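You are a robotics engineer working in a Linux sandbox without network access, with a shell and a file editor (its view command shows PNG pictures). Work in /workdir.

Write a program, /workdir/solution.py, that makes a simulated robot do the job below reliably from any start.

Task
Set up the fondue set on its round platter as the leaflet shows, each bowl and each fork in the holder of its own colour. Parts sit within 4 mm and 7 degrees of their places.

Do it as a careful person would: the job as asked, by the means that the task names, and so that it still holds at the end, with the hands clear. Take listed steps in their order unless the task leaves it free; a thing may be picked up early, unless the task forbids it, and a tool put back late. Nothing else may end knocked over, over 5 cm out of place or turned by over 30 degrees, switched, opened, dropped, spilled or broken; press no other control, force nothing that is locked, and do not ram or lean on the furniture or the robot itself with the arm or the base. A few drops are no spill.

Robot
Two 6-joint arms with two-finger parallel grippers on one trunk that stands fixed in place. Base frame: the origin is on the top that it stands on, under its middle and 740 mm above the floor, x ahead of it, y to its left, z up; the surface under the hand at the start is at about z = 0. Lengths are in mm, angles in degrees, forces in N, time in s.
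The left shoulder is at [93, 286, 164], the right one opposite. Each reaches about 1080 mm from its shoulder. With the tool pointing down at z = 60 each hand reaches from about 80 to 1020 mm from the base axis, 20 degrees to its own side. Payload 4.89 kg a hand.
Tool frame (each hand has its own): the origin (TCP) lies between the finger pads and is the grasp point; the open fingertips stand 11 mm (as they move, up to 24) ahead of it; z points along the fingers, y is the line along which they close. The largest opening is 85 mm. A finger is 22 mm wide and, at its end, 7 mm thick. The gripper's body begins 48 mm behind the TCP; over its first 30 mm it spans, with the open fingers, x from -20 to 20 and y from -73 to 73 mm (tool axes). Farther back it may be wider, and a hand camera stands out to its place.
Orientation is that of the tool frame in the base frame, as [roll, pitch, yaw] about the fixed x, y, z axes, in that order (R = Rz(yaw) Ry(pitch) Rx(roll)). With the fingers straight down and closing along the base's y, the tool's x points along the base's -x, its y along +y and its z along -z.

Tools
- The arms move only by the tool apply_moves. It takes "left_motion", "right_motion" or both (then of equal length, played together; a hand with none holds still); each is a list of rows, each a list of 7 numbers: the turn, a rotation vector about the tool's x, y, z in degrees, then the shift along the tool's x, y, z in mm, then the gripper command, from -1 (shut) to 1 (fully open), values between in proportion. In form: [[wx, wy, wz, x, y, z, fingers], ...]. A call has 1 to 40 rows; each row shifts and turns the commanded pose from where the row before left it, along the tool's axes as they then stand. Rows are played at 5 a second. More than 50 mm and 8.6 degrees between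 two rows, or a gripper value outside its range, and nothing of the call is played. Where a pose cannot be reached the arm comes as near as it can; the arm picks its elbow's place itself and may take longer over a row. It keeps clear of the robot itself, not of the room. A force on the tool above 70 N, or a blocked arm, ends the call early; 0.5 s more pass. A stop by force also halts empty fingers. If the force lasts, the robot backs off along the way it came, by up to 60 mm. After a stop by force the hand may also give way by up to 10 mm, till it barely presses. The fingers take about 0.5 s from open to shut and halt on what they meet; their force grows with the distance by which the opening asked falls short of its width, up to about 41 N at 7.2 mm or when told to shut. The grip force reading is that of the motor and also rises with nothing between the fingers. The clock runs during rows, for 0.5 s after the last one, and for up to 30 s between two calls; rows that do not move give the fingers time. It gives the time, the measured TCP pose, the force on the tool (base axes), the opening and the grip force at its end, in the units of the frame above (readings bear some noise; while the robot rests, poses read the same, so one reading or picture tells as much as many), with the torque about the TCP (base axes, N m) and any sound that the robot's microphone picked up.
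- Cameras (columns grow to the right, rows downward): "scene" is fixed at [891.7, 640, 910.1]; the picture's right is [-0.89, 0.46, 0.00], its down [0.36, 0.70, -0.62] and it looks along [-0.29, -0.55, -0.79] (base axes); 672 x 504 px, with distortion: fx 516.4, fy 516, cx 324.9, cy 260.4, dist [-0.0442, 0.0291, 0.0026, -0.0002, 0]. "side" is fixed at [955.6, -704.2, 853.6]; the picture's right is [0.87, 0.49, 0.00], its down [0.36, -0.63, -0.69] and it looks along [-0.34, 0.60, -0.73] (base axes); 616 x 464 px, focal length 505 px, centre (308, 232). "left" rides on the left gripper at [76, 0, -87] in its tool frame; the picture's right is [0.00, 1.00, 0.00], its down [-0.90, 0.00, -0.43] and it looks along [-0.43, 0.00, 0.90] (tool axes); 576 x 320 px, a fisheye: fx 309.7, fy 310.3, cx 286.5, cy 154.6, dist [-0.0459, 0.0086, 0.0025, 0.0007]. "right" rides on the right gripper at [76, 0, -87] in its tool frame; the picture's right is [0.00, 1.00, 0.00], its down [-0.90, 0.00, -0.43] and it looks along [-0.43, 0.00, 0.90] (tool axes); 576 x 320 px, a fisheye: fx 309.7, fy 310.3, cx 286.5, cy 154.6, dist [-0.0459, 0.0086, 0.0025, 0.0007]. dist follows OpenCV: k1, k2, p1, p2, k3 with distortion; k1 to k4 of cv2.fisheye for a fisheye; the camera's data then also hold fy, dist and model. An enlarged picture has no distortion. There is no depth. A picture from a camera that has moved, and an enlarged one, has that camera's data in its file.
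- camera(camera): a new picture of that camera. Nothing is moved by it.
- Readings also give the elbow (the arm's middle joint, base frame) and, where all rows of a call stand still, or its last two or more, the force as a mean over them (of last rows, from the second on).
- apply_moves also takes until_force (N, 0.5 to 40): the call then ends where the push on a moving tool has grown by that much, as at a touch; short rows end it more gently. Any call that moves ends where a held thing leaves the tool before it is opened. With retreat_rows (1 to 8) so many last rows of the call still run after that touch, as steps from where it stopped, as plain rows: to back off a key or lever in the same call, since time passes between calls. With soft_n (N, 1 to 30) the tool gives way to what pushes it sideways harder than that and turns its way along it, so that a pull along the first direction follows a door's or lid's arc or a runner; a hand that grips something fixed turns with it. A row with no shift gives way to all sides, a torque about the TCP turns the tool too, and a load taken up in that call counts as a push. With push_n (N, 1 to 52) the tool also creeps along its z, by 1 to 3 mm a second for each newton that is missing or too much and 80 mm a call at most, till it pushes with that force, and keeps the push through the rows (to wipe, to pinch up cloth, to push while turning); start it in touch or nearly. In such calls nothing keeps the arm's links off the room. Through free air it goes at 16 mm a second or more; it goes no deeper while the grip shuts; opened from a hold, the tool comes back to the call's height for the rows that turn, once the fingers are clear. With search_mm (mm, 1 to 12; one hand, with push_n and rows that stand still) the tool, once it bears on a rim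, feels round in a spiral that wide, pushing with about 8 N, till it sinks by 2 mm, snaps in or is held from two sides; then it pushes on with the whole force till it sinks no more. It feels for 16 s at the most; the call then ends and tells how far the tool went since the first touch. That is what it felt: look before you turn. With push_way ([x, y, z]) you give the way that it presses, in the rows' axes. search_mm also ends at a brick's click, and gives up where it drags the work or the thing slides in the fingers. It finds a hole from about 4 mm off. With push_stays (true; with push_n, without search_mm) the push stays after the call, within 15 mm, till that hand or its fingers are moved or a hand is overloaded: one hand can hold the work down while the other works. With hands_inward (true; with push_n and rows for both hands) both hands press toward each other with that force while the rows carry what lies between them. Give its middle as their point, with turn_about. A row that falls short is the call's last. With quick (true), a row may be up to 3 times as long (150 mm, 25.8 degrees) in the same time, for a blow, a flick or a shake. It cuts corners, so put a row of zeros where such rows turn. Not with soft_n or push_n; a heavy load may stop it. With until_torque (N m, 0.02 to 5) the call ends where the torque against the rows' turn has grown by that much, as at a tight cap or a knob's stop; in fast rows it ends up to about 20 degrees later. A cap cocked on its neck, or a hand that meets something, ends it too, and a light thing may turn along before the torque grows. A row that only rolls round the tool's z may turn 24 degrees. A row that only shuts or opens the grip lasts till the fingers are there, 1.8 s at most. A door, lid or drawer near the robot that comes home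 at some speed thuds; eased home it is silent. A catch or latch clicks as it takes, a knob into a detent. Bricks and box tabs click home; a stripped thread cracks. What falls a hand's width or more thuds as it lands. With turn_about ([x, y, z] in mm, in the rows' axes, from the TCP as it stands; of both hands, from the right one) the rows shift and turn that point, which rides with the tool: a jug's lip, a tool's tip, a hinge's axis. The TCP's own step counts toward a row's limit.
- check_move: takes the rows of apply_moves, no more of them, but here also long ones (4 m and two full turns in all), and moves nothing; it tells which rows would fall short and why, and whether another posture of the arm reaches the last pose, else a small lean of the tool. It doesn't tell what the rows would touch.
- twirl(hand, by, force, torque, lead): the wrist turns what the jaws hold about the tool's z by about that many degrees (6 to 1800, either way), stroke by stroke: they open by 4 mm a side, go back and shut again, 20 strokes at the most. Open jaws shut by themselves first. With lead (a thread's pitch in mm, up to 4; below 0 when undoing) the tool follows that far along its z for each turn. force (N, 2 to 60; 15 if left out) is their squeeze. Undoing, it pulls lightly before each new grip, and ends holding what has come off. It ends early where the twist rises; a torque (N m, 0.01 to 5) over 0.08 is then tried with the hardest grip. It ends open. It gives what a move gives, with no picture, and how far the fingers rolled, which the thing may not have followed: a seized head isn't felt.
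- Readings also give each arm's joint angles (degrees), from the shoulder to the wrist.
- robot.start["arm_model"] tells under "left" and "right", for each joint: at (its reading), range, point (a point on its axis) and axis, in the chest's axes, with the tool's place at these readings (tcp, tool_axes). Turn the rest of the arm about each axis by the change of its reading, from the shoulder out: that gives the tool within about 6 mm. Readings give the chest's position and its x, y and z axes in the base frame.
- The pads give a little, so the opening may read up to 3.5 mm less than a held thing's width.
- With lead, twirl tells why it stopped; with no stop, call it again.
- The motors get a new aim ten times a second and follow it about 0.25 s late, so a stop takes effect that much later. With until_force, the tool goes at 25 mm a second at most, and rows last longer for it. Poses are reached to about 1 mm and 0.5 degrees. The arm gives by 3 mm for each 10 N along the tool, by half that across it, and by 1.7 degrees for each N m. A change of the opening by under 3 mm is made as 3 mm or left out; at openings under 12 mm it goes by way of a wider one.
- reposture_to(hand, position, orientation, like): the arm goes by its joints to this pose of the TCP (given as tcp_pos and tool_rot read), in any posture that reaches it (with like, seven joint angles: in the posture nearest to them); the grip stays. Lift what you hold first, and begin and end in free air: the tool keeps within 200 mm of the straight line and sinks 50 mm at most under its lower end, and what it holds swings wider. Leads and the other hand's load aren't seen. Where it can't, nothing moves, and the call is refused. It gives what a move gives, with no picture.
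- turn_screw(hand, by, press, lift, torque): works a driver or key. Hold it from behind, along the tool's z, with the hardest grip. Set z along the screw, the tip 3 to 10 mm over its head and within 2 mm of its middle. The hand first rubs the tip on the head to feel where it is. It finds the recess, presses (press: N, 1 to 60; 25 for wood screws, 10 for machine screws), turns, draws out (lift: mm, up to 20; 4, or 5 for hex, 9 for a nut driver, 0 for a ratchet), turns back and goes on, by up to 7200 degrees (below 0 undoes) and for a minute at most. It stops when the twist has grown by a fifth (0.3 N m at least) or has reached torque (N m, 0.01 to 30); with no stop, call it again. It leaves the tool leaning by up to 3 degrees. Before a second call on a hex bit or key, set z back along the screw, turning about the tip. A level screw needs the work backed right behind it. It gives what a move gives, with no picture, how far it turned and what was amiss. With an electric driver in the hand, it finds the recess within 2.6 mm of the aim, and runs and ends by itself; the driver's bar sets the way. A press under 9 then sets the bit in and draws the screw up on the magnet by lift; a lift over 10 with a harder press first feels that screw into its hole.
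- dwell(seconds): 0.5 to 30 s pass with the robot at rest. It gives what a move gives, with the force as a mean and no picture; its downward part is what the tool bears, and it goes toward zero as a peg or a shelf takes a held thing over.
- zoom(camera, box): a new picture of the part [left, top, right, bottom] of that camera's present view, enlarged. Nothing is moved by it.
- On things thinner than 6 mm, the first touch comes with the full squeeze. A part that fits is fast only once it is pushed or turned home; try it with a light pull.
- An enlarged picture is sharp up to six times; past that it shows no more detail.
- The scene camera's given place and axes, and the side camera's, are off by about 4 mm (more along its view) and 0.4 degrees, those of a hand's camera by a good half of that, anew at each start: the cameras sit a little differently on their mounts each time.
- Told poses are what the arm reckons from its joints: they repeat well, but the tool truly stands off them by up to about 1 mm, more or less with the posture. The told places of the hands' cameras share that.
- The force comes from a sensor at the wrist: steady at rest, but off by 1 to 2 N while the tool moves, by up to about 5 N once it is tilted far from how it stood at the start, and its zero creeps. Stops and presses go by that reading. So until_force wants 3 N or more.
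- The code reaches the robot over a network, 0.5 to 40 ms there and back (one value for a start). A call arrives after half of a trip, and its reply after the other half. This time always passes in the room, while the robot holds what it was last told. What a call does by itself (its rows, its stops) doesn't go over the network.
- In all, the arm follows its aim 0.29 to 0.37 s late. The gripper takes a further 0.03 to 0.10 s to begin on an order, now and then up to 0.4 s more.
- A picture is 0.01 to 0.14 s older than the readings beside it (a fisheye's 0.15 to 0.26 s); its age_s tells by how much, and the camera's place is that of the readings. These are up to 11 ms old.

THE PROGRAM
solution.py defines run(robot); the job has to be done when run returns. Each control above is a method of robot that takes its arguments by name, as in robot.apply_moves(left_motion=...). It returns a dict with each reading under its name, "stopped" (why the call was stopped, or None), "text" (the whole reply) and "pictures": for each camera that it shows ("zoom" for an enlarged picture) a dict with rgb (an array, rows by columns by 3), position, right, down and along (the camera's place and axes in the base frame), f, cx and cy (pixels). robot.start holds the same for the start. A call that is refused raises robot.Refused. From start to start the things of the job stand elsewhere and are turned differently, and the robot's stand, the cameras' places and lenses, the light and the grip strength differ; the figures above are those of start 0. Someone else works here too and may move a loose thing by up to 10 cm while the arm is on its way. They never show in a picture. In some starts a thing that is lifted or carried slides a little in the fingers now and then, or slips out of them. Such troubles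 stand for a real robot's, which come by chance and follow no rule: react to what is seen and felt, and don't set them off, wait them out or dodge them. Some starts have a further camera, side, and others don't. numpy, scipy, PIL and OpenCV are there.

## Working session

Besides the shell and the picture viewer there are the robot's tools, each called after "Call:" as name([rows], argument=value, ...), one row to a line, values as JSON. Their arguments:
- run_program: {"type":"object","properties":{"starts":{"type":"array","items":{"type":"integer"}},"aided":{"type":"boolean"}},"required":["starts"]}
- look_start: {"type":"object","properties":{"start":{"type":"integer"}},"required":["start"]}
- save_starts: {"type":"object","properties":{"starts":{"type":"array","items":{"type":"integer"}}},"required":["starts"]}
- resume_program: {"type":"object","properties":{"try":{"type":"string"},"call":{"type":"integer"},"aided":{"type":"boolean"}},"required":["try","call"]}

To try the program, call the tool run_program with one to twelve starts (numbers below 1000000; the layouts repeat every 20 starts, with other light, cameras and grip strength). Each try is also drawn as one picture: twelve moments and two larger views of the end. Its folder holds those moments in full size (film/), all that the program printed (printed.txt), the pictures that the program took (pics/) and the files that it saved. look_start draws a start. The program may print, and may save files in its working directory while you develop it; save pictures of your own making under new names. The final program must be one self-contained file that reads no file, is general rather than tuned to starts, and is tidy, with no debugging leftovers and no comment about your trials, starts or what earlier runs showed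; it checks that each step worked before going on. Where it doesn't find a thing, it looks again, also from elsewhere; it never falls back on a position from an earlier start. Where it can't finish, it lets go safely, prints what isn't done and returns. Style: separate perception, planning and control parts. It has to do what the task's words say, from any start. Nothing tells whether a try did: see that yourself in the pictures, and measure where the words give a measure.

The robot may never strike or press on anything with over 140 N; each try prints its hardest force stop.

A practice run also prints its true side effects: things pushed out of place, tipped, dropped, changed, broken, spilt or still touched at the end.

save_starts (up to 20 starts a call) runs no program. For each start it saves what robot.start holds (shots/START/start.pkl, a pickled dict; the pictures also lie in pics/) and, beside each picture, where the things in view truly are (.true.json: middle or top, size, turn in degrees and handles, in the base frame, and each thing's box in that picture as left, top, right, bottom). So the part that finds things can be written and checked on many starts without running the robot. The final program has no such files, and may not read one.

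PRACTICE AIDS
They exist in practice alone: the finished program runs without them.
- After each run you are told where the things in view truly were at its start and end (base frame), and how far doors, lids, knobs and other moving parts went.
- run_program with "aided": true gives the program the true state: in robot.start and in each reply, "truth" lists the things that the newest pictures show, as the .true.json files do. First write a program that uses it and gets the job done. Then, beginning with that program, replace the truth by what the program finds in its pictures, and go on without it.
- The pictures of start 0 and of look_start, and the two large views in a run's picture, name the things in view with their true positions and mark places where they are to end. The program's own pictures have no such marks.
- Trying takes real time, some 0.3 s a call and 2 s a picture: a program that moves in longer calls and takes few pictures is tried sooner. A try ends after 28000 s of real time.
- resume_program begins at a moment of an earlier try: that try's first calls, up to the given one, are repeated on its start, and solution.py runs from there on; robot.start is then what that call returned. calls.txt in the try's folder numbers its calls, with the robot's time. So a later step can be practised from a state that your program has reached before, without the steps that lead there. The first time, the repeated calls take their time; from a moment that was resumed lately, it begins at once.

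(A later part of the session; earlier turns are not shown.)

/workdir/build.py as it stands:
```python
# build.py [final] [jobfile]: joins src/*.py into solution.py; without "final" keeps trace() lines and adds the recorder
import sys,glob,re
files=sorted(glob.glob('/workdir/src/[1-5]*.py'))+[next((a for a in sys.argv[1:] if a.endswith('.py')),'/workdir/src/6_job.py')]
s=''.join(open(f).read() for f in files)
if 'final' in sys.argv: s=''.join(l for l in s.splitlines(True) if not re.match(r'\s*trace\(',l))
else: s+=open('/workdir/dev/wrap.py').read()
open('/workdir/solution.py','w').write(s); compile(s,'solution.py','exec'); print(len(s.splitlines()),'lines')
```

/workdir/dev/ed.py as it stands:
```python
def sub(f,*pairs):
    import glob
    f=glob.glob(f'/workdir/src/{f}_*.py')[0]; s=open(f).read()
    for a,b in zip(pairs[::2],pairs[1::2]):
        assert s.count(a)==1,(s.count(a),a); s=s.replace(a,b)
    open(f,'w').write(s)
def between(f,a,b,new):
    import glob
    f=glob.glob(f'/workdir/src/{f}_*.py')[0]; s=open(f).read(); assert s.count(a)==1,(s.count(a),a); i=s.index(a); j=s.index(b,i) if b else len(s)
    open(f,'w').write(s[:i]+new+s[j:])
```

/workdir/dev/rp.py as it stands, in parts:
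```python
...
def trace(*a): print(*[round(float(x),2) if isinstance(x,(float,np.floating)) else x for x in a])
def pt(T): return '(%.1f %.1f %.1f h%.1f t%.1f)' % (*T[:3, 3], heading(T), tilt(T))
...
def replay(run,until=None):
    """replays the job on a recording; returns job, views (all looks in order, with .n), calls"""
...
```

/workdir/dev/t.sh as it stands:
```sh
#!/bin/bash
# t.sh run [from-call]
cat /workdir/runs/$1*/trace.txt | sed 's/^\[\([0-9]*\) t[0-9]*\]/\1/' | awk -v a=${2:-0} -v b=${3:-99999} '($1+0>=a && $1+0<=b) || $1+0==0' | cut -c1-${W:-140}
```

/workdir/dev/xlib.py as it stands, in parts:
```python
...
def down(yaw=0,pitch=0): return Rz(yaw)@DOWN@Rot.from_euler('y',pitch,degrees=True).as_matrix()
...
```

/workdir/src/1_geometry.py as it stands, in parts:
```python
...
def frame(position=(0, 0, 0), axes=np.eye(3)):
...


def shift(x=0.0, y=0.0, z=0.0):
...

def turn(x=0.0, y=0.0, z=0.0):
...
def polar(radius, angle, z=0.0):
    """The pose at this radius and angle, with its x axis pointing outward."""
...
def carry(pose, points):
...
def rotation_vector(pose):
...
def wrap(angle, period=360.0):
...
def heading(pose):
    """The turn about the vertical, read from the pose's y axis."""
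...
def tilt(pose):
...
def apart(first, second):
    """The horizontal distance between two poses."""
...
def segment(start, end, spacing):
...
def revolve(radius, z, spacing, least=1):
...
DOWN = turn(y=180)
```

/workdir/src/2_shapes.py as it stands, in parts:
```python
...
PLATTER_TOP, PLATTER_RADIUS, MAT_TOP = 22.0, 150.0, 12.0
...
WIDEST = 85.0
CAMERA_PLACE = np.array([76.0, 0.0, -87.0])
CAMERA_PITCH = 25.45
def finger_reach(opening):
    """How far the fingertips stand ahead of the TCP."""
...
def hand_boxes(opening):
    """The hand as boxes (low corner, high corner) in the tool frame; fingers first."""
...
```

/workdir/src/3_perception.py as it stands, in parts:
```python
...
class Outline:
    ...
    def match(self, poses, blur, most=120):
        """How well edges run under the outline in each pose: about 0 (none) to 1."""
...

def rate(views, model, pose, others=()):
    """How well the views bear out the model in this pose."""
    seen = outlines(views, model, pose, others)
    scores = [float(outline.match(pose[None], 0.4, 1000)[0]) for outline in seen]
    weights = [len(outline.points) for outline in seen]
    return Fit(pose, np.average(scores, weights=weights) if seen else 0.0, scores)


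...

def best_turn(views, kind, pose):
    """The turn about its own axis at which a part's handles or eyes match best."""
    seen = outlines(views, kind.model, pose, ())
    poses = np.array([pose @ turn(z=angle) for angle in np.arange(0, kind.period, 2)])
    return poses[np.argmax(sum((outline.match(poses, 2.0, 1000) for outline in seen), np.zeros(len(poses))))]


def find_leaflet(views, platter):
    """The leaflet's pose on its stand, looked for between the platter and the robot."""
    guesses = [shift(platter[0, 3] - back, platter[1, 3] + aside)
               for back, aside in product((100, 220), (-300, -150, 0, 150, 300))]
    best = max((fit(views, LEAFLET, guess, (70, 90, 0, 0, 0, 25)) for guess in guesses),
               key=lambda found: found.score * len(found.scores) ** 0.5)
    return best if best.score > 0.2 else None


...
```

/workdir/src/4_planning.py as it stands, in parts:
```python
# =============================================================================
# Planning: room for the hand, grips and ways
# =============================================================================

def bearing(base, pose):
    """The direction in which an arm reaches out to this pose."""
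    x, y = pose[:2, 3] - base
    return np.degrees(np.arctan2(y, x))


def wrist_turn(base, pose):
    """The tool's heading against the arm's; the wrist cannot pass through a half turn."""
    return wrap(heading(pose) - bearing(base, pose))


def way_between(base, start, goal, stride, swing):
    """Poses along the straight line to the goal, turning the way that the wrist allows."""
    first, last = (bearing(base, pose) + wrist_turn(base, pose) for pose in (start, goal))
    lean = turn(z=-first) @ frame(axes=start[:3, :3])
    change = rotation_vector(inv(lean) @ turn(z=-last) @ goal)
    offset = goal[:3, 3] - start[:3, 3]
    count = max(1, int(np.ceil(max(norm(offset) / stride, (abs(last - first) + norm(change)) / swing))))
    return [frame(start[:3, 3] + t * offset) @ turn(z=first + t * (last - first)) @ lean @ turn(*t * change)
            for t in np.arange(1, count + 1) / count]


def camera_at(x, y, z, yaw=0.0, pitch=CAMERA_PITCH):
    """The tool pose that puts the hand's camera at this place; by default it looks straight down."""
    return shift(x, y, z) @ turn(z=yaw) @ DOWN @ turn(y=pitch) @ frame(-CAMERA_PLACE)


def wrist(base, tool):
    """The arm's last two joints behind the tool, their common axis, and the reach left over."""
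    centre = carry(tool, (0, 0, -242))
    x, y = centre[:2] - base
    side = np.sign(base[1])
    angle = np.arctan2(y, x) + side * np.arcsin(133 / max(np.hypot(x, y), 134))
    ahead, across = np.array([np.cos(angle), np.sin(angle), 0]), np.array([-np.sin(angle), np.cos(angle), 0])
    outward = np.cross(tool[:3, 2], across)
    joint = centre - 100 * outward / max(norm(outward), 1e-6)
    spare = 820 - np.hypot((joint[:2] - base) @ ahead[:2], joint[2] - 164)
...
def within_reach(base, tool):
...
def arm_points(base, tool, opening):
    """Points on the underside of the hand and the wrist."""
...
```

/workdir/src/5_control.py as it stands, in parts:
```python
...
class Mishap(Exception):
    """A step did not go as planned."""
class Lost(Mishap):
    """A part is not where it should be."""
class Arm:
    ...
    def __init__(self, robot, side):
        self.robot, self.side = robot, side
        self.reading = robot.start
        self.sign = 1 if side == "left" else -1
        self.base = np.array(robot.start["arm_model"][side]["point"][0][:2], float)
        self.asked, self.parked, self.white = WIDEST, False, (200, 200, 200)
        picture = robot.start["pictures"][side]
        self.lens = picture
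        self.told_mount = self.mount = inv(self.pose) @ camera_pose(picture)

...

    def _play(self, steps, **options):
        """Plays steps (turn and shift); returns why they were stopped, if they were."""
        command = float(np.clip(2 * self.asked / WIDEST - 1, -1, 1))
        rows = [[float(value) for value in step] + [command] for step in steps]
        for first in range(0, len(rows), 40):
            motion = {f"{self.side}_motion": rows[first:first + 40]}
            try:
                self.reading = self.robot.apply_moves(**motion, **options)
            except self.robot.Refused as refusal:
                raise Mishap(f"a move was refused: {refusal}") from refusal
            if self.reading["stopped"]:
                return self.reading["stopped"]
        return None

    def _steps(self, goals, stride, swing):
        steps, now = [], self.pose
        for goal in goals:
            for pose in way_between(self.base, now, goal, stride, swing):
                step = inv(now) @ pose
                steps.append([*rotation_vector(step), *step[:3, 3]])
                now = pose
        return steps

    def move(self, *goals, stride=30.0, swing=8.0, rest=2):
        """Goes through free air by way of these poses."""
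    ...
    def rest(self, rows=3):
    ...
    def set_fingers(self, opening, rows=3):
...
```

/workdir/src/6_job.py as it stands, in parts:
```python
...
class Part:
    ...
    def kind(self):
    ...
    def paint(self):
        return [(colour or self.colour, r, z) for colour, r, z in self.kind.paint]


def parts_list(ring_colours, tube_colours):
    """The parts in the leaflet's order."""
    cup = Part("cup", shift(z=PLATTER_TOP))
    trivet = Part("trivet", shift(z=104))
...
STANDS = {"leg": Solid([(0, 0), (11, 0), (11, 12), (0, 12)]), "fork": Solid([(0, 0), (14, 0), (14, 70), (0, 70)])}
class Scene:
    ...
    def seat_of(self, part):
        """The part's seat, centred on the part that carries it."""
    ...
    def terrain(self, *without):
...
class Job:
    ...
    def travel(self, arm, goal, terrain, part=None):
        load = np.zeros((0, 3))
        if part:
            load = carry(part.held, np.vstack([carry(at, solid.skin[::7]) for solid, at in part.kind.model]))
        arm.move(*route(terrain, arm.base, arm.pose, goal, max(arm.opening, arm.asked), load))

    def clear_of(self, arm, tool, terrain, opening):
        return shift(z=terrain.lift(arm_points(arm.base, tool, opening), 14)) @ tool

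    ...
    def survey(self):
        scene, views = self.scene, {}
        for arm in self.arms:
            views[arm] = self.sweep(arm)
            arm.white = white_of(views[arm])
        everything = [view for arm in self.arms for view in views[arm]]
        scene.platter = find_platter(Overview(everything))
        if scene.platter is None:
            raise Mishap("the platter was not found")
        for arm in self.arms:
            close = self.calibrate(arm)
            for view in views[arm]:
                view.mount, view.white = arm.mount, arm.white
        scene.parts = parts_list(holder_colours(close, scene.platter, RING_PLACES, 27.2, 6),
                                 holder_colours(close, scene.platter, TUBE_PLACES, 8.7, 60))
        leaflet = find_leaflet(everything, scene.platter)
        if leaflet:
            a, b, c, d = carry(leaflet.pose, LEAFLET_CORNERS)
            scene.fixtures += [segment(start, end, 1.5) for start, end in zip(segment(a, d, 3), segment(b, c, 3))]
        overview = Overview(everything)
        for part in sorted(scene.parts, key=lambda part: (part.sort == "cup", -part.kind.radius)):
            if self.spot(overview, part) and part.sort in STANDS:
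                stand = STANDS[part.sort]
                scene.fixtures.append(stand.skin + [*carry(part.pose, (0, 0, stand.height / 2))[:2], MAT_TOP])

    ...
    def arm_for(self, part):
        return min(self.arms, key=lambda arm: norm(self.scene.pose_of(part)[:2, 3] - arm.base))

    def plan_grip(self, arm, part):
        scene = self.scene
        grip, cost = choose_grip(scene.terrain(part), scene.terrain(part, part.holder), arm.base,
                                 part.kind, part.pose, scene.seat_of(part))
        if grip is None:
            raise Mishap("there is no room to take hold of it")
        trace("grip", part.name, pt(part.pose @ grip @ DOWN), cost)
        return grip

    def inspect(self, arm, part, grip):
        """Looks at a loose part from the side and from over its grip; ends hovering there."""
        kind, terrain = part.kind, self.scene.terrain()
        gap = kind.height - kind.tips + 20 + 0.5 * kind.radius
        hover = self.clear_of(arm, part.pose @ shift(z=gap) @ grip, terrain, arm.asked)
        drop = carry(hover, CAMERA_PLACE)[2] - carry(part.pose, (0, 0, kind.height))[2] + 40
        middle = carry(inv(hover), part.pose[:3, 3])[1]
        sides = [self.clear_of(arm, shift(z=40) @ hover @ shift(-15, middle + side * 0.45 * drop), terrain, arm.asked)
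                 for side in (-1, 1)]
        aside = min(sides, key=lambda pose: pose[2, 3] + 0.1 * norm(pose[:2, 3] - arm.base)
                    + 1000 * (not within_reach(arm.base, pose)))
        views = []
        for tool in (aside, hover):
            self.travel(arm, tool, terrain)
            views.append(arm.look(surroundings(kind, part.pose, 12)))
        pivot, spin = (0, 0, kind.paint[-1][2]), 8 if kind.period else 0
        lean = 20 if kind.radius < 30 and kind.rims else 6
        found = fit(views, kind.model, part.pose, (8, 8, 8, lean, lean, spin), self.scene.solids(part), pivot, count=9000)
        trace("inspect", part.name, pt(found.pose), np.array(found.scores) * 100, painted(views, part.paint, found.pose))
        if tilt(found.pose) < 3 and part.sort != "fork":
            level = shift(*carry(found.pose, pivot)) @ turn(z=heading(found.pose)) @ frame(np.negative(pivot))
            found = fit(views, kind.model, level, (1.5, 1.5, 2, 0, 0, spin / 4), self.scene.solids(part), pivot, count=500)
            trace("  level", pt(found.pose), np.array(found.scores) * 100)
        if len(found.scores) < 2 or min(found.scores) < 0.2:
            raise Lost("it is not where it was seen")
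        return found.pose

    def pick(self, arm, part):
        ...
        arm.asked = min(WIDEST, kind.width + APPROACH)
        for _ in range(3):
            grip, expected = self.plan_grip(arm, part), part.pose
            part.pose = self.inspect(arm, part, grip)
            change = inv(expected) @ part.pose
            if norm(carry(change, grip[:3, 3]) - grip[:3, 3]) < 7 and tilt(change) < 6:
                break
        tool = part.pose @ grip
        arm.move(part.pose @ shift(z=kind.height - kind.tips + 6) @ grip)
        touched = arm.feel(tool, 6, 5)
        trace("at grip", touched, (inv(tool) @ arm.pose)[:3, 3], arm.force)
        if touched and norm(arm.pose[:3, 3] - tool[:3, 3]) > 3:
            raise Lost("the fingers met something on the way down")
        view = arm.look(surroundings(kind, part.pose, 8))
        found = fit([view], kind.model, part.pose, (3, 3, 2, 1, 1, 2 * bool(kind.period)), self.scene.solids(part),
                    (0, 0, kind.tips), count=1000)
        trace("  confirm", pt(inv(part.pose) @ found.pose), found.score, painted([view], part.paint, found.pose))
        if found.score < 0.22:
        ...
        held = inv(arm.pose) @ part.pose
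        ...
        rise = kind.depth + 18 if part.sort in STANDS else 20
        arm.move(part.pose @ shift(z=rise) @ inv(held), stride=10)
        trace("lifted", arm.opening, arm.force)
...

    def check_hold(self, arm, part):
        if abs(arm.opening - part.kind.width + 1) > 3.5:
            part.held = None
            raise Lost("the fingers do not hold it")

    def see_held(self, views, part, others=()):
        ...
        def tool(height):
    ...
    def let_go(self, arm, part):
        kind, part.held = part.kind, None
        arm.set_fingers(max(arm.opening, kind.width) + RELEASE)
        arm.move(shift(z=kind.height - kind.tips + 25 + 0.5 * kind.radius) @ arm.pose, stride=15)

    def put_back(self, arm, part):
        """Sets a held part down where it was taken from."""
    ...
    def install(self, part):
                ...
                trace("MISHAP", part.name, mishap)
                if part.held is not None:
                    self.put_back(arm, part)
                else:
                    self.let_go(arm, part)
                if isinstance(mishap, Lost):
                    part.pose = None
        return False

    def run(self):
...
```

View /workdir/v/a.png

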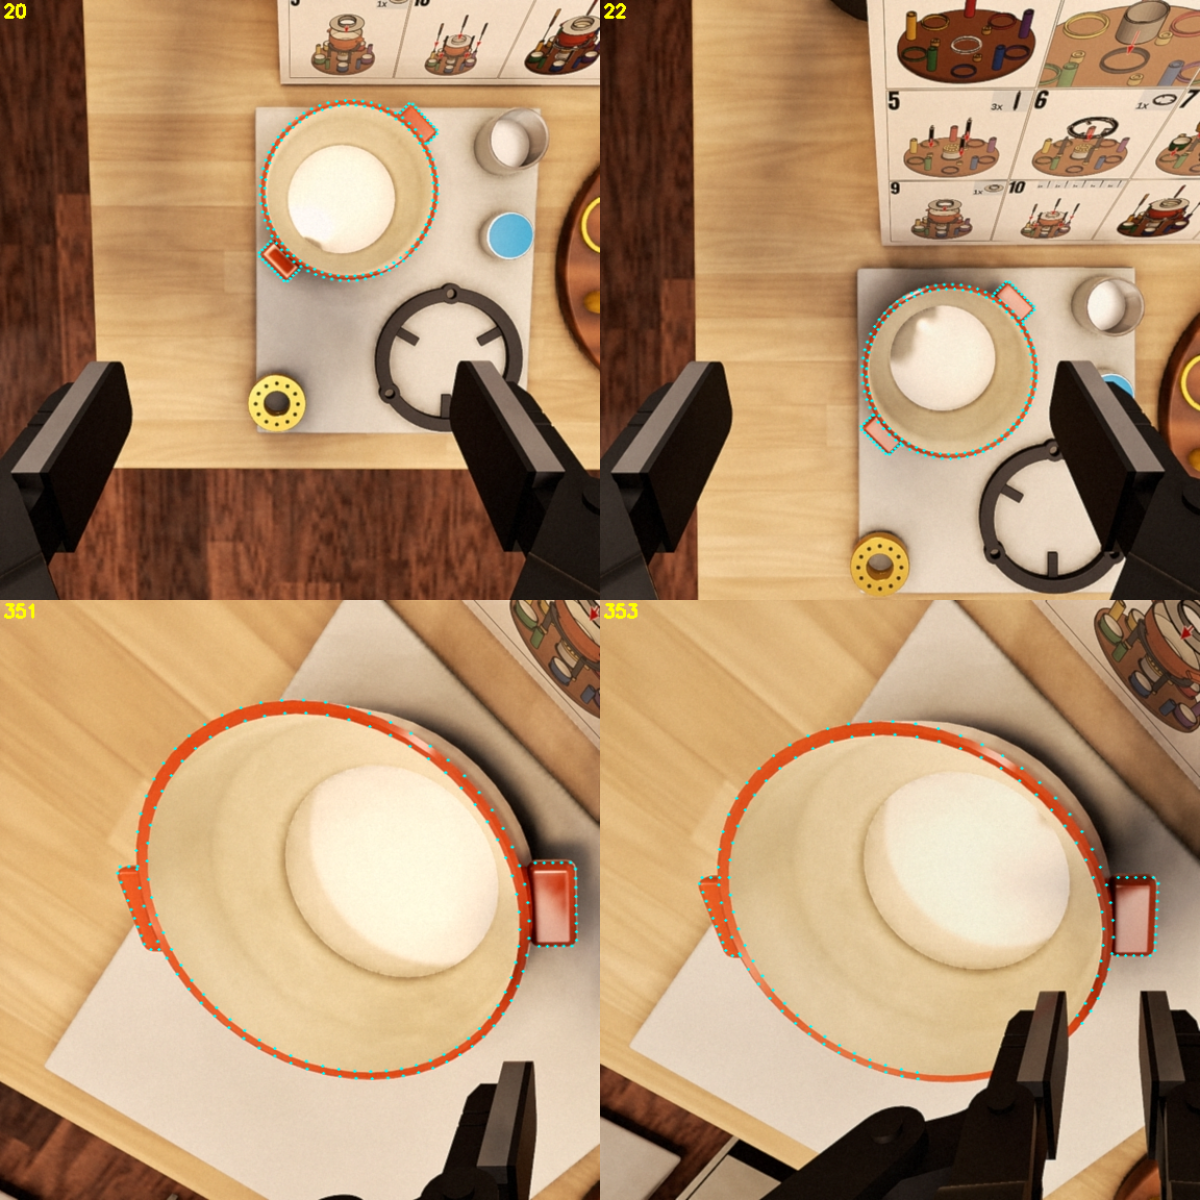

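```bash
cd /workdir
python3 - <<'E'
exec(open('dev/ed.py').read())
between(3,'def best_turn(','def find_leaflet(','''def best_turn(views, kind, pose):
    """The turn about its own axis at which a part's handles or eyes match best."""
    return max((pose @ turn(z=angle) for angle in np.arange(0, kind.period, 4)),
               key=lambda turned: rate(views, kind.model, turned, blur=2.0).score)


''')
sub(3,'def rate(views, model, pose, others=()):','def rate(views, model, pose, others=(), blur=0.4):','outline.match(pose[None], 0.4, 1000)','outline.match(pose[None], blur, 1000)')
open('src/4_planning.py','w').write('''# =============================================================================
# Planning: room for the arm, grips and ways
# =============================================================================

APPROACH, RELEASE = 16.0, 8.0   # how much wider than a part the fingers open to take it and to let it go
HOVER = 18.0                    # how high over its holder a part is looked at
SEATED = 2.5                    # how far above its seat a part may stop and count as home


def camera_at(x, y, z, yaw=0.0, pitch=CAMERA_PITCH):
    """The tool pose that puts the hand's camera at this place; by default it looks straight down."""
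    return shift(x, y, z) @ turn(z=yaw) @ DOWN @ turn(y=pitch) @ frame(-CAMERA_PLACE)


def box_points(low, high, spacing):
    grid = np.stack(np.meshgrid(*(segment(a, b, spacing) for a, b in zip(low, high))), -1).reshape(-1, 3)
    faces = (grid == low) | (grid == high)
    return grid[faces[:, 2] & (grid[:, 2] > low[2]) | faces[:, :2].all(1)]


@lru_cache(maxsize=None)
def hand_points(opening):
    return np.concatenate([box_points(low, high, 4 if high[2] > -45 else 8)
                           for low, high in hand_boxes(min(opening, WIDEST))])


class Limb:
    """The links of one arm: where they stand for a pose of the tool, and what it can reach."""
    UPPER, FORE, SHOULDER_HEIGHT, THICKNESS = 425.0, 392.0, 164.0, 56.0
    BALL = np.concatenate([revolve(48 * np.sin(a), -48 * np.cos(a), 18) for a in np.linspace(0, 1.6, 5)])

    def __init__(self, base):
        self.base = np.array(base, float)
        self.side = np.sign(self.base[1])
        self.obstacle = np.zeros((0, 3))    # points that the upper arm has to keep off

    def bearing(self, pose):
        """The direction in which the arm reaches out to this pose."""
        x, y = pose[:2, 3] - self.base
        return np.degrees(np.arctan2(y, x))

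    def wrist_turn(self, pose):
        """The tool's heading against the arm's; the wrist cannot pass through a half turn."""
        return wrap(heading(pose) - self.bearing(pose))

    def way(self, start, goal, stride, swing):
        """Poses along the straight line to the goal, turning the way that the wrist allows."""
        first, last = (self.bearing(pose) + self.wrist_turn(pose) for pose in (start, goal))
        lean = turn(z=-first) @ frame(axes=start[:3, :3])
        change = rotation_vector(inv(lean) @ turn(z=-last) @ goal)
        offset = goal[:3, 3] - start[:3, 3]
        count = max(1, int(np.ceil(max(norm(offset) / stride, (abs(last - first) + norm(change)) / swing))))
        return [frame(start[:3, 3] + t * offset) @ turn(z=first + t * (last - first)) @ lean @ turn(*t * change)
                for t in np.arange(1, count + 1) / count]

    def _wrist(self, tool):
        """The wrist's two joints behind the tool, and the axes of the plane in which the arm bends."""
        centre = carry(tool, (0, 0, -242))
        x, y = centre[:2] - self.base
        angle = np.arctan2(y, x) + self.side * np.arcsin(133 / max(np.hypot(x, y), 134))
        ahead, across = np.array([np.cos(angle), np.sin(angle), 0]), np.array([-np.sin(angle), np.cos(angle), 0])
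        outward = np.cross(tool[:3, 2], across)
        return centre, centre - 100 * outward / max(norm(outward), 1e-6), ahead, self.side * across

    def spare(self, tool):
        """The room left before the arm is stretched out or its upper part meets the obstacle."""
        _, joint, ahead, outside = self._wrist(tool)
        shoulder = np.append(self.base, self.SHOULDER_HEIGHT) - 138 * outside
        out, up = (joint - shoulder) @ ahead, joint[2] - shoulder[2]
        span = np.hypot(out, up)
        bend = (self.UPPER ** 2 + span ** 2 - self.FORE ** 2) / (2 * self.UPPER * span)
        rise = np.arctan2(up, out) + np.arccos(np.clip(bend, -1, 1))
        gaps = norm(np.cross(self.obstacle - shoulder, np.cos(rise) * ahead + [0, 0, np.sin(rise)]), axis=1)
        return min(self.UPPER + self.FORE - 9 - span, gaps.min(initial=np.inf) - self.THICKNESS)

    def reaches(self, tool):
        return self.spare(tool) > 0 and abs(self.wrist_turn(tool)) < 148

    def points(self, tool, opening):
        """Points on the underside of the hand and the wrist."""
        centre, joint, _, outside = self._wrist(tool)
        spine = np.vstack([segment(centre, joint, 30), segment(joint - 20 * outside, joint + 150 * outside, 30)])
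        return np.vstack([carry(tool, hand_points(round(opening))), (spine[:, None] + self.BALL).reshape(-1, 3)])


class Terrain:
    """The height of everything on the table, grown by several margins."""
    CELL, LOW, SIZE = 2.0, np.array([0.0, -900.0]), np.array([550, 900])
    PENALTIES = {1: 1000.0, 4: 30.0, 8: 8.0, 14: 2.0}
    TRAVEL = 22

    def __init__(self, points):
        heights = np.full(self.SIZE, -100, np.float32)
        np.maximum.at(heights, self._cells(points), points[:, 2])
        self.levels = {}
        for margin in (*self.PENALTIES, self.TRAVEL):
            size = 2 * int(margin / self.CELL) + 1
            disc = cv2.getStructuringElement(cv2.MORPH_ELLIPSE, (size, size))
            self.levels[margin] = cv2.dilate(heights, disc) + margin

    def _cells(self, points):
        return tuple(np.clip((points[:, :2] - self.LOW) / self.CELL, 0, self.SIZE - 1).astype(int).T)

    def crowding(self, points):
        """A cost for coming near things; 1000 or more for touching them or the table."""
        cells = self._cells(points)
        counts = [(self.levels[margin][cells] > points[:, 2]).sum() for margin in self.PENALTIES]
        return (sum(penalty * (1 + count / 100) for penalty, count in zip(self.PENALTIES.values(), counts) if count)
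                + 1000 * (points[:, 2].min() < 0.5))

    def lift(self, points, margin=TRAVEL):
        """How much higher the points have to be to pass over everything."""
        floor = np.maximum(self.levels[margin][self._cells(points)], MAT_TOP + margin)
        return max(0.0, float((floor - points[:, 2]).max()))


def route(terrain, limb, start, goal, opening, load):
    """Poses that lead up from the start, over or round what is in the way, and down to the goal."""
    def profile(corners):
        poses = [start] + [pose for a, b in zip(corners, corners[1:]) for pose in limb.way(a, b, 20, 7)]
        lifts = [terrain.lift(np.vstack([limb.points(pose, opening), carry(pose, load)])) for pose in poses]
        need = np.pad([pose[2, 3] for pose in poses] + np.array(lifts), 1, "edge")
        need = np.max([need[:-2], need[1:-1], need[2:]], axis=0)
        need = np.minimum(np.maximum.accumulate(need), np.maximum.accumulate(need[::-1])[::-1])
        poses = [shift(z=z - pose[2, 3]) @ pose for z, pose in zip(need, poses)]
        short = max(0.0, -min(map(limb.spare, poses)))
        return 20 * len(poses) + 3 * need.max() + 200 * short, short, poses

    ways = [profile([start, goal])]
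    if ways[0][1] or max(pose[2, 3] for pose in ways[0][2]) > max(start[2, 3], goal[2, 3]) + 110:
        line = limb.way(start, goal, 20, 7)
        along = np.arctan2(*(goal - start)[1::-1, 3])
        for share, aside in product((0.3, 0.55, 0.8), (-200, -130, -70, 70, 130, 200)):
            via = shift(-aside * np.sin(along), aside * np.cos(along)) @ line[int(share * len(line))]
            ways.append(profile([start, via, goal]))
    poses = min(ways, key=lambda way: way[0])[2]
    return [poses[0], *poses, poses[-1], goal]


def grips(kind):
    """The tool poses, in the part's frame, by which it can be held, with a cost for each."""
    reach = finger_reach(kind.width)
    if kind.wall:
        return [(polar(kind.wall, spot, kind.tips + reach) @ turn(z=side) @ DOWN, 0.0)
                for spot, side in product(kind.spots, (90, 270))]
    bite = min(8.0, (kind.height - kind.tips) / 2)
    return [(turn(z=spot) @ shift(z=kind.tips + bite + abs(lean) / 20) @ DOWN @ turn(y=lean) @ shift(z=bite - reach),
             (lean / 7) ** 2) for spot, lean in product(kind.spots, range(-30, 31, 10))]


def posture_cost(terrain, limb, tool, opening, rise):
    if not (limb.reaches(tool) and limb.reaches(shift(z=rise) @ tool)):
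        return np.inf
    return (terrain.crowding(limb.points(tool, opening)) + (limb.wrist_turn(tool) / 120) ** 2
            + max(0.0, 15 - limb.spare(tool)))


def choose_spin(terrain, limb, kind, seat, held):
    """The turn about its axis in which a held part is best set down, and its cost."""
    spins = np.arange(0, 360, kind.period or 15)
    costs = [posture_cost(terrain, limb, seat @ turn(z=spin) @ inv(held), kind.width + RELEASE, kind.depth + HOVER)
             for spin in spins]
    return spins[np.argmin(costs)], min(costs)


def choose_grip(source, target, limb, kind, pose, seat):
    """The grip that leaves the hand most room both where the part lies and where it goes."""
    picks = [(cost + 600 * (pose @ grip)[2, 1] ** 2
              + posture_cost(source, limb, pose @ grip, kind.width + APPROACH, 80), index, grip)
             for index, (grip, cost) in enumerate(grips(kind))]
    best_cost, best = 1000.0, None
    for cost, _, grip in sorted(picks)[:40]:
        if cost < best_cost:
            cost += choose_spin(target, limb, kind, seat, inv(grip))[1]
            if cost < best_cost:
                best_cost, best = cost, grip
    return best, best_cost


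''')
sub(5,'''        self.base = np.array(robot.start["arm_model"][side]["point"][0][:2], float)
''','''        self.limb = Limb(robot.start["arm_model"][side]["point"][0][:2])
''','''        steps, now = [], self.pose
        for goal in goals:
            for pose in way_between(self.base, now, goal, stride, swing):
''','''        steps, now = [], self.pose
        least = min(0.0, self.limb.spare(now)) - 5
        for goal in goals:
            for pose in self.limb.way(now, goal, stride, swing):
                if self.limb.spare(pose) < least:
                    raise Mishap(f"the {self.side} arm has no room to get there")
''')
s=open('src/6_job.py').read()
s=s.replace('arm_points(arm.base, ','arm.limb.points(').replace('route(terrain, arm.base,','route(terrain, arm.limb,').replace('[:2, 3] - arm.base','[:2, 3] - arm.limb.base').replace('part.holder), arm.base','part.holder), arm.limb').replace('not within_reach(arm.base, pose)','not arm.limb.reaches(pose)')
open('src/6_job.py','w').write(s)
sub(6,'''segment(b, c, 3))]
''','''segment(b, c, 3))]
            for arm in self.arms:
                arm.limb.obstacle = segment(c, d, 5)
''')
E
grep -n "arm.base\|within_reach\|arm_points" src/*.py; sed -n '/def inspect/,/def pick/p' src/6_job.py
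```

```text
    def inspect(self, arm, part, grip):
        """Looks at a loose part from the side and from over its grip; ends hovering there."""
        kind, terrain = part.kind, self.scene.terrain()
        gap = kind.height - kind.tips + 20 + 0.5 * kind.radius
        hover = self.clear_of(arm, part.pose @ shift(z=gap) @ grip, terrain, arm.asked)
        drop = carry(hover, CAMERA_PLACE)[2] - carry(part.pose, (0, 0, kind.height))[2] + 40
        middle = carry(inv(hover), part.pose[:3, 3])[1]
        sides = [self.clear_of(arm, shift(z=40) @ hover @ shift(-15, middle + side * 0.45 * drop), terrain, arm.asked)
                 for side in (-1, 1)]
        aside = min(sides, key=lambda pose: pose[2, 3] + 0.1 * norm(pose[:2, 3] - arm.limb.base)
                    + 1000 * (not arm.limb.reaches(pose)))
        views = []
        for tool in (aside, hover):
            self.travel(arm, tool, terrain)
            views.append(arm.look(surroundings(kind, part.pose, 12)))
        pivot, spin = (0, 0, kind.paint[-1][2]), 8 if kind.period else 0
        lean = 20 if kind.radius < 30 and kind.rims else 6
        found = fit(views, kind.model, part.pose, (8, 8, 8, lean, lean, spin), self.scene.solids(part), pivot, count=9000)
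        trace("inspect", part.name, pt(found.pose), np.array(found.scores) * 100, painted(views, part.paint, found.pose))
        if tilt(found.pose) < 3 and part.sort != "fork":
            level = shift(*carry(found.pose, pivot)) @ turn(z=heading(found.pose)) @ frame(np.negative(pivot))
            found = fit(views, kind.model, level, (1.5, 1.5, 2, 0, 0, spin / 4), self.scene.solids(part), pivot, count=500)
            trace("  level", pt(found.pose), np.array(found.scores) * 100)
        if len(found.scores) < 2 or min(found.scores) < 0.2:
            raise Lost("it is not where it was seen")
        return found.pose

    def pick(self, arm, part):
```

```bash
cd /workdir && python3 - <<'E'
exec(open('dev/ed.py').read())
sub(6,'''        hover = self.clear_of(arm, part.pose @ shift(z=gap) @ grip, terrain, arm.asked)
''','''        hover = self.clear_of(arm, part.raised(gap) @ grip, terrain, arm.asked)
''','''        sides = [self.clear_of(arm, shift(z=40) @ hover @ shift(-15, middle + side * 0.45 * drop), terrain, arm.asked)
                 for side in (-1, 1)]
        aside = min(sides, key=lambda pose: pose[2, 3] + 0.1 * norm(pose[:2, 3] - arm.limb.base)
                    + 1000 * (not arm.limb.reaches(pose)))
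''','''        sides = [self.clear_of(arm, shift(-back, 0, 40) @ hover @ shift(-15, middle + side * 0.45 * drop),
                               terrain, arm.asked) for back, side in product((0, 30, 60), (-1, 1))]
        aside = min(sides, key=lambda pose: pose[2, 3] + 0.3 * apart(pose, hover)
                    + 0.1 * norm(pose[:2, 3] - arm.limb.base) + 1000 * (not arm.limb.reaches(pose)))
''','arm.move(part.pose @ shift(z=kind.height - kind.tips + 6) @ grip)','arm.move(part.raised(kind.height - kind.tips + 6 + tilt(part.pose) / 3) @ grip)',
'arm.move(part.pose @ shift(z=rise) @ inv(held), stride=10)','arm.move(part.raised(rise) @ inv(held), stride=10)',
'''        return [(colour or self.colour, r, z) for colour, r, z in self.kind.paint]
''','''        return [(colour or self.colour, r, z) for colour, r, z in self.kind.paint]

    def raised(self, height):
        """Its pose when lifted: along its own axis if it stands in a hole, else straight up."""
        return self.pose @ shift(z=height) if self.sort in STANDS else shift(z=height) @ self.pose
''','''        if abs(arm.opening - part.kind.width + 1) > 3.5:
            part.held = None
            raise Lost("the fingers do not hold it")
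''','''        if not arm.holds(part.kind.width):
            raise Lost("the fingers do not hold it")
''','''                if part.held is not None:
                    self.put_back(arm, part)
                else:
                    self.let_go(arm, part)
                if isinstance(mishap, Lost):
                    part.pose = None
        return False
''','''                self.recover(arm, part, isinstance(mishap, Lost))
        return False

    def recover(self, arm, part, lost):
        """Frees the hand after a mishap."""
        arm.rest()
        if part.held is not None and arm.holds(part.kind.width):
            return self.put_back(arm, part)
        if lost or part.held is not None:
            part.pose = None
        self.let_go(arm, part)
''','''        arm.set_fingers(max(arm.opening, kind.width) + RELEASE)
''','''        arm.set_fingers(max(arm.asked, max(arm.opening, kind.width) + RELEASE))
''')
sub(5,'''    def _play(self''','''    def holds(self, width):
        """Whether the fingers are shut on something of this width."""
        return abs(self.opening - width + 1) < 3.5 and self.opening > max(self.asked, 1.8) + 0.5

    def _play(self''')
E
grep -n "closed\|lifted" runs/*/trace.txt | awk '{print $3,$4}' | sort | uniq -c | sort -k3 -n | head -30; python3 - <<'E'
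import pickle,glob
for r in ('003','004','005','007'):
    for f in glob.glob(f'/workdir/runs/{r}*/printed.txt'):
        print(f); print(open(f).read()[:1500])
E
```

```text
      1 closed 2.2
      6 closed 14.1
      6 lifted 14.1
      1 closed 14.4
      1 lifted 14.4
      3 closed 45.1
      3 lifted 45.1
      1 closed 45.2
      1 lifted 45.2
      1 closed 54.0
      1 lifted 54.0
      3 closed 55.1
      3 lifted 55.1
      3 closed 55.5
      3 lifted 55.5
      4 closed 55.9
      4 lifted 55.9
      1 closed 56.2
      1 lifted 56.2
/workdir/runs/003_start0/printed.txt
7.73 times; it has an f, cx and cy of its own
dict_keys(['stopped', 'text', '7.73 times; it has an f, cx and cy of its own', 'truth', 'pictures'])
left [560 400 380] -> [559.8, 400.4, 380.2] [-180.0, 0.0, 180.0] F [-0.4, -0.2, -0.3] M [0.02, -0.04, 0.0] w 85.1 0.1 t 1.4 None []
time: 1.4
left_tcp_pos: [559.8, 400.4, 380.2]
left_tool_rot: [-180.0, 0.0, 180.0]
left_force: [-0.4, -0.2, -0.3]
left_moment: [0.02, -0.04, 0.0]
left_grip_width: 85.1
left_grip_force: 0.1
left_joint angles: [-13.3, -1.2, 0.0, 86.4, 85.2, 90.0, -13.3]
left_elbow: [53.0, 411.1, 589.0]
right_tcp_pos: [547.3, -122.9, 309.7]
right_tool_rot: [-180.0, 0.0, -180.0]
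right_force: [0.1, 0.1, 0.4]
right_moment: [-0.02, 0.02, 0.01]
right_grip_width: 85.1
right_grip_force: 0.0
right_joint angles: [17.8, 8.6, 0.0, 86.1, 94.8, 90.0, 17.7]
right_elbow: [119.1, -394.1, 584.0]
left joints allow a turn about the tool's z of: [160.0, -180.0]
chest position: [-0.0, 0.1, 164.1]
chest axes: [[1.0, 0.0, 0.0], [0.0, 1.0, 0.0], [0.0, 0.0, 1.0]]
right [568.2   6.  308.8] -> [567.9, 5.9, 309.2] [-180.0, -25.3, -179.9] F [-0.6, -0.3, -0.6] M [0.04, -0.03, -0.03] w 85.1 0.0 t 2.9 None []
right [568.2   6.  308.8] -> [567.8, 5.6, 308.9] [179.8, -25.4, -179.9] F [-0.5, -0.2, -0.5] M [0.02, 0.0, -0.02] w 85.1 0.1 t 3.8 None []
right [537.   37.2 308.8] -> [537.7, 37.3, 307.9] [179.8, -25.9, -90.0] F [0.1, -0.9, -0.3] M [0.08, 0.04, 0.04] w 85.1 0.1 t 7.0 None []
right [568.2   6.  308.8] -> [568.0, 6.0, 309.1] [179.8, -25.5, -180.0] F 
/workdir/runs/004_start0/printed.txt
left [560 400 380] -> [559.8, 399.8, 379.8] [-180.0, 0.0, 180.0] F [-0.5, -0.1, -0.3] M [0.0, -0.07, 0.0] w 85.1 0.1 t 1.3 None []
right [537 -60 300] -> [537.3, -60.0, 299.8] [-179.9, 0.0, -180.0] F [0.1, 0.1, 0.0] M [-0.02, 0.01, 0.01] w 85.1 0.0 t 2.4 None []
right still -> [537.0, -59.8, 300.1] [179.9, 0.0, -180.0] F [-0.5, -0.3, 0.1] M [0.04, -0.07, 0.01] w 85.1 0.1 t 3.5 None []
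right still -> [537.0, -59.8, 300.0] [179.9, 0.0, -180.0] F [-0.6, 0.0, -0.1] M [0.0, -0.09, 0.01] w 85.1 0.1 t 4.5 None []
right still -> [537.0, -59.8, 300.0] [179.9, 0.0, -180.0] F [-0.8, -0.2, 0.0] M [0.03, -0.12, 0.0] w 85.1 0.0 t 5.6 None []
right x+.3 -> [537.0, -59.8, 300.0] [179.9, 0.0, -180.0] F [-0.4, -0.1, 0.2] M [0.02, -0.07, -0.01] w 85.1 0.1 t 6.5 None []
right x+.3 -> [537.0, -59.8, 300.0] [179.9, 0.0, -180.0] F [-0.3, 0.1, 0.0] M [0.0, -0.05, 0.0] w 85.1 0.1 t 7.3 None []
right x+.3 -> [536.0, -59.4, 300.0] [179.9, 0.0, -180.0] F [-0.3, -0.1, -0.3] M [0.01, -0.04, -0.01] w 85.1 0.0 t 8.2 None []
right x+.3 -> [535.7, -59.9, 300.3] [179.9, 0.0, -180.0] F [0.3, -0.5, 0.0] M [0.05, 0.05, -0.01] w 85.1 0.2 t 9.1 None []
right z+.3 -> [535.7, -59.8, 300.1] [179.9, 0.0, -180.0] F [-0.2, -0.1, -0.2] M [0.0, -0.03, 0.0] w 85.1 0.0 t 10.0 None []
right z+.3 -> [535.7, -59.8, 300.2] [179.9, 0.0, -180.0] F [-0.1, -0.3, -0.1] M [0.03, -0.02, 0.0] w 85.1 0.0 t 10.8 None []
right z+.3 -> [535.7, -60.0, 299.1] [179.9, 0.0, -180.0] F [-0.3, -0.3, -0.2] M [0.06, -0.04, 0.0] w 85.1 0.1 t 11.7 Non
/workdir/runs/005_start0/printed.txt
left [560 400 380] -> [559.8, 399.8, 379.8] [-180.0, 0.0, 180.0] F [-0.5, -0.1, -0.3] M [0.0, -0.07, 0.0] w 85.1 0.1 t 1.3 None []
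left [560 300 380] -> [559.8, 300.3, 380.1] [-179.8, -0.1, -90.0] F [-0.3, -0.2, 0.1] M [0.02, -0.02, 0.0] w 85.1 0.0 t 10.4 None []
left [560 300 380] -> [560.3, 299.7, 379.6] [-179.9, 0.1, 180.0] F [0.1, -0.2, 0.5] M [0.02, 0.03, 0.0] w 85.1 0.0 t 15.9 None []
left [560 300 380] -> [559.5, 299.8, 380.3] [-180.0, -0.1, -179.9] F [-0.5, -0.1, 0.0] M [0.0, -0.06, 0.01] w 85.1 0.0 t 20.5 None []
right [ 560 -250  330] -> [559.9, -249.9, 330.0] [179.9, -0.2, -90.1] F [-0.5, 0.4, 0.2] M [-0.07, -0.09, 0.02] w 85.1 0.1 t 23.6 None []
left grip 35 -> [559.9, 299.9, 380.4] [-179.9, 0.0, 180.0] F [-0.5, 0.1, 0.2] M [-0.03, -0.06, 0.01] w 35.5 0.1 t 28.8 None []
   weigh empty [-0.6, -0.2, 0.4] [0.01, -0.07, 0.02] 35.5 0.1
left grip 0 -> [679.9, 291.7, 84.7] [180.0, -0.3, -89.7] F [0.2, -0.4, 1.3] M [0.0, -0.05, 0.01] w 14.1 40.7 t 38.7 None []
   weigh leg [-0.2, -0.4, -1.1] [0.05, -0.02, -0.01] 14.1 41.5
left [680.  292.   85.5] -> [680.0, 292.0, 84.8] [179.9, -0.2, -89.7] F [-0.4, -0.5, -0.6] M [0.06, -0.05, 0.0] w 14.1 40.7 t 52.1 None []
left grip 35 -> [680.0, 292.1, 84.8] [179.9, -0.2, -89.7] F [-0.4, -0.3, 0.1] M [0.03, -0.05, 0.0] w 34.8 0.0 t 53.6 None []
left grip 75 -> [679.9, 291.8, 299.6] [179.9, -0.3, -89.7] F [-0.6, -0.1, 0.1] M [0.0, -0.06, -0.01] w 74.7 0.1 t 57.0 None []
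   weigh empty [0.1, 0.0, 0.7] [-0.01, 0.02, 0.01] 74.7 0.1
left gr
/workdir/runs/007_start0/printed.txt
left grip 35 -> [559.6, 399.9, 380.2] [-179.9, 0.0, 180.0] F [-0.4, 0.0, -0.2] M [-0.02, -0.04, 0.0] w 35.5 0.1 t 9.6 None []
left grip 0 -> [636.6, 441.8, 212.4] [-180.0, 0.0, 180.0] F [-0.1, 0.1, 1.5] M [0.0, -0.05, 0.01] w 12.6 41.5 t 14.4 None []
   weigh fork [-0.5, 0.0, -0.7] [-0.02, -0.07, -0.01] 12.6 41.0
right grip 35 -> [560.2, -300.3, 330.8] [-179.8, 0.1, 179.9] F [-0.8, -0.2, -0.1] M [0.03, -0.1, 0.02] w 34.8 0.1 t 47.3 None []
   weigh empty [-0.8, -0.2, 0.4] [0.02, -0.09, 0.02] 34.8 0.0
right [ 635.  -322.    37.5] -> [634.7, -321.6, 37.8] [-179.8, 0.0, 179.9] F [0.0, 0.0, 0.2] M [0.0, 0.01, 0.01] w 34.8 0.1 t 53.0 None []
right grip 0 -> [634.7, -321.6, 37.7] [-179.8, 0.1, 179.9] F [0.2, -0.1, 0.6] M [-0.06, -0.17, -0.02] w 14.8 40.5 t 54.7 None []
right [ 635.  -322.    67.5] -> [635.2, -321.3, 67.7] [-179.9, -0.1, 179.9] F [-0.5, -0.2, -3.4] M [-0.17, -0.07, -0.02] w 14.8 40.6 t 56.2 None []
   weigh ring [-0.6, -0.1, -2.9] [-0.18, -0.09, -0.01] 14.8 40.5
   weigh tilted [-0.7, -1.3, -3.9] [-0.14, -0.03, 0.15] 14.8 40.6
```

```bash
cd /workdir && python3 - <<'E'
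exec(open('dev/ed.py').read())
sub(5,'self.opening > max(self.asked, 1.8) + 0.5','self.opening > self.asked + 0.8')
E
python3 build.py; cat > /tmp/a.py <<'E'
exec(open('dev/rp.py').read())
job,V,C=replay('013_start3','survey')
sc=job.scene
for p in sc.parts: print(p.name,pt(p.pose))
cr=sc.parts[2]; cr.pose=shift(729.1,-411.7,10.6)@turn(y=27.2)
for p in sc.parts[:2]: p.pose=p.seat; p.fitted=True
t=time.time(); g=job.plan_grip(job.arms[1],cr); print(time.time()-t, job.arms[1].limb.spare(cr.pose@g), pt(g@DOWN))
E
python3 /tmp/a.py | grep -v spot
```

```text
1442 lines
calibrated left (73.8 0.5 -86.7 h90.1 t25.4) (528.0 0.4 0.0 h0.6 t0.0)
calibrated right (77.2 0.6 -90.7 h90.0 t25.8) (529.9 0.3 0.0 h0.6 t0.0)
cup (430.4 -210.6 13.1 h-0.0 t0.0)
tin (517.4 -207.3 10.0 h-0.1 t6.7)
crown (730.0 -412.4 7.2 h0.3 t16.0)
leg (680.0 292.4 13.3 h-0.0 t0.0)
leg (680.2 338.1 12.5 h0.0 t0.0)
leg (680.2 384.1 12.1 h0.0 t0.0)
trivet (643.2 -252.9 11.4 h1.1 t0.0)
red bowl (507.3 214.5 12.2 h-0.0 t0.0)
yellow bowl (620.9 370.2 11.8 h-0.0 t0.0)
green bowl (679.9 214.5 13.3 h0.0 t0.0)
blue bowl (333.7 287.8 -0.2 h0.0 t2.3)
purple bowl (593.2 214.6 12.6 h0.0 t0.0)
pan (485.2 -366.0 11.7 h46.1 t0.0)
guard (464.6 355.4 10.5 h0.0 t0.0)
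green fork (698.6 443.8 6.5 h-0.0 t4.4)
blue fork (573.4 458.2 13.2 h-0.3 t8.4)
purple fork (658.2 442.4 11.2 h-0.0 t4.8)
red fork (623.1 443.2 11.3 h-0.0 t3.9)
yellow fork (542.1 441.9 9.6 h-0.0 t5.2)
Traceback (most recent call last):
  File "/tmp/a.py", line 7, in <module>
    t=time.time(); g=job.plan_grip(job.arms[1],cr); print(time.time()-t, job.arms[1].limb.spare(cr.pose@g), pt(g@DOWN))
                     ~~~~~~~~~~~~~^^^^^^^^^^^^^^^^
  File "/workdir/src/6_job.py", line 210, in plan_grip
    raise Mishap("there is no room to take hold of it")
Mishap: there is no room to take hold of it
```

```bash
cd /workdir && cat >> /tmp/a.py <<'E'
E
sed -i '$d' /tmp/a.py; cat >> /tmp/a.py <<'E'
limb=job.arms[1].limb; src=sc.terrain(cr); tg=sc.terrain(cr,cr.holder); kind=cr.kind
L=[(c+600*(cr.pose@g)[2,1]**2+posture_cost(src,limb,cr.pose@g,74,80),i,g) for i,(g,c) in enumerate(grips(kind))]
for c,i,g in sorted(L)[:8]: print(round(c,1),pt(cr.pose@g@DOWN),limb.spare(cr.pose@g),limb.spare(shift(z=80)@cr.pose@g),choose_spin(tg,limb,kind,sc.seat_of(cr),inv(g)))
for z in (30,60,100,150,200,250): print(z,[round(limb.spare(shift(733,-412,z)@DOWN@turn(y=a)),1) for a in (-10,-5,0,5,10)])
print(limb.obstacle[[0,-1]])
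E
python3 /tmp/a.py | tail -15
```

```text
inf (736.6 -411.7 36.2 h-0.0 t7.2) -14.412754108775111 -0.6714902286368414 (np.int64(45), np.float64(2.2009895681364604))
inf (738.8 -411.7 35.2 h-0.0 t17.2) -28.2304172409599 -16.105525341941444 (np.int64(45), np.float64(2.2409817449511937))
inf (741.0 -411.7 33.8 h-0.0 t27.2) -46.11112343661526 -35.7715558428478 (np.int64(45), np.float64(2.240973773300469))
inf (743.4 -411.7 32.8 h-0.0 t37.2) -42.651617063101 -50.55488023082211 (np.int64(45), np.float64(2.240965898259913))
inf (745.5 -411.7 31.5 h-0.0 t47.2) -12.629443709375998 -15.203185736583293 (np.int64(45), np.float64(2.2009583532809764))
inf (747.4 -411.7 29.9 h-0.0 t57.2) -22.21887949959455 -33.783542682615234 (np.int64(45), np.float64(2.1609513540137795))
inf (734.4 -413.6 36.6 h13.4 t7.7) -10.244430089486045 4.52924498701946 (np.int64(45), np.float64(2.184971625333861))
30 [np.float64(-2.7), np.float64(-4.8), np.float64(-8.1), np.float64(-12.4), np.float64(-17.8)]
60 [np.float64(4.4), np.float64(1.9), np.float64(-1.8), np.float64(-6.4), np.float64(-12.1)]
100 [np.float64(12.8), np.float64(9.7), np.float64(5.6), np.float64(0.6), np.float64(-5.5)]
150 [np.float64(21.4), np.float64(17.8), np.float64(13.1), np.float64(7.5), np.float64(1.0)]
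200 [np.float64(28.2), np.float64(23.9), np.float64(18.7), np.float64(12.6), np.float64(5.5)]
250 [np.float64(32.9), np.float64(28.1), np.float64(22.4), np.float64(15.7), np.float64(8.0)]
[[ 215.01   -4.01  264.  ]
 [ 214.67 -428.01  264.  ]]
```

```bash
cd /workdir && python3 - <<'E'
import cv2,numpy as np,glob
f=sorted(glob.glob('runs/013_start3/film/*'))
ims=[cv2.imread(f[i]) for i in (3,10,11)]; print(ims[0].shape)
h,w=ims[0].shape[:2]
c=[cv2.resize(im[0:int(h*.55),int(w*.3):int(w*.8)],None,fx=2.2,fy=2.2,interpolation=cv2.INTER_CUBIC) for im in ims]
cv2.imwrite('v/a.png',np.vstack([np.hstack([c[0],c[1]]),np.hstack([cv2.absdiff(c[0],c[1]),cv2.absdiff(c[0],c[2])])]))
E
sed -n 95,104p runs/013_start3/calls.txt | cut -c1-150
```

```text
(400, 640, 3)
95 179.1 s zoom
96 179.1 s zoom
97 185.8 s apply_moves
98 185.8 s zoom
99 188.6 s apply_moves
100 188.6 s zoom
101 191.3 s apply_moves
102 192.7 s apply_moves
103 194.4 s apply_moves
104 196.3 s apply_moves
```

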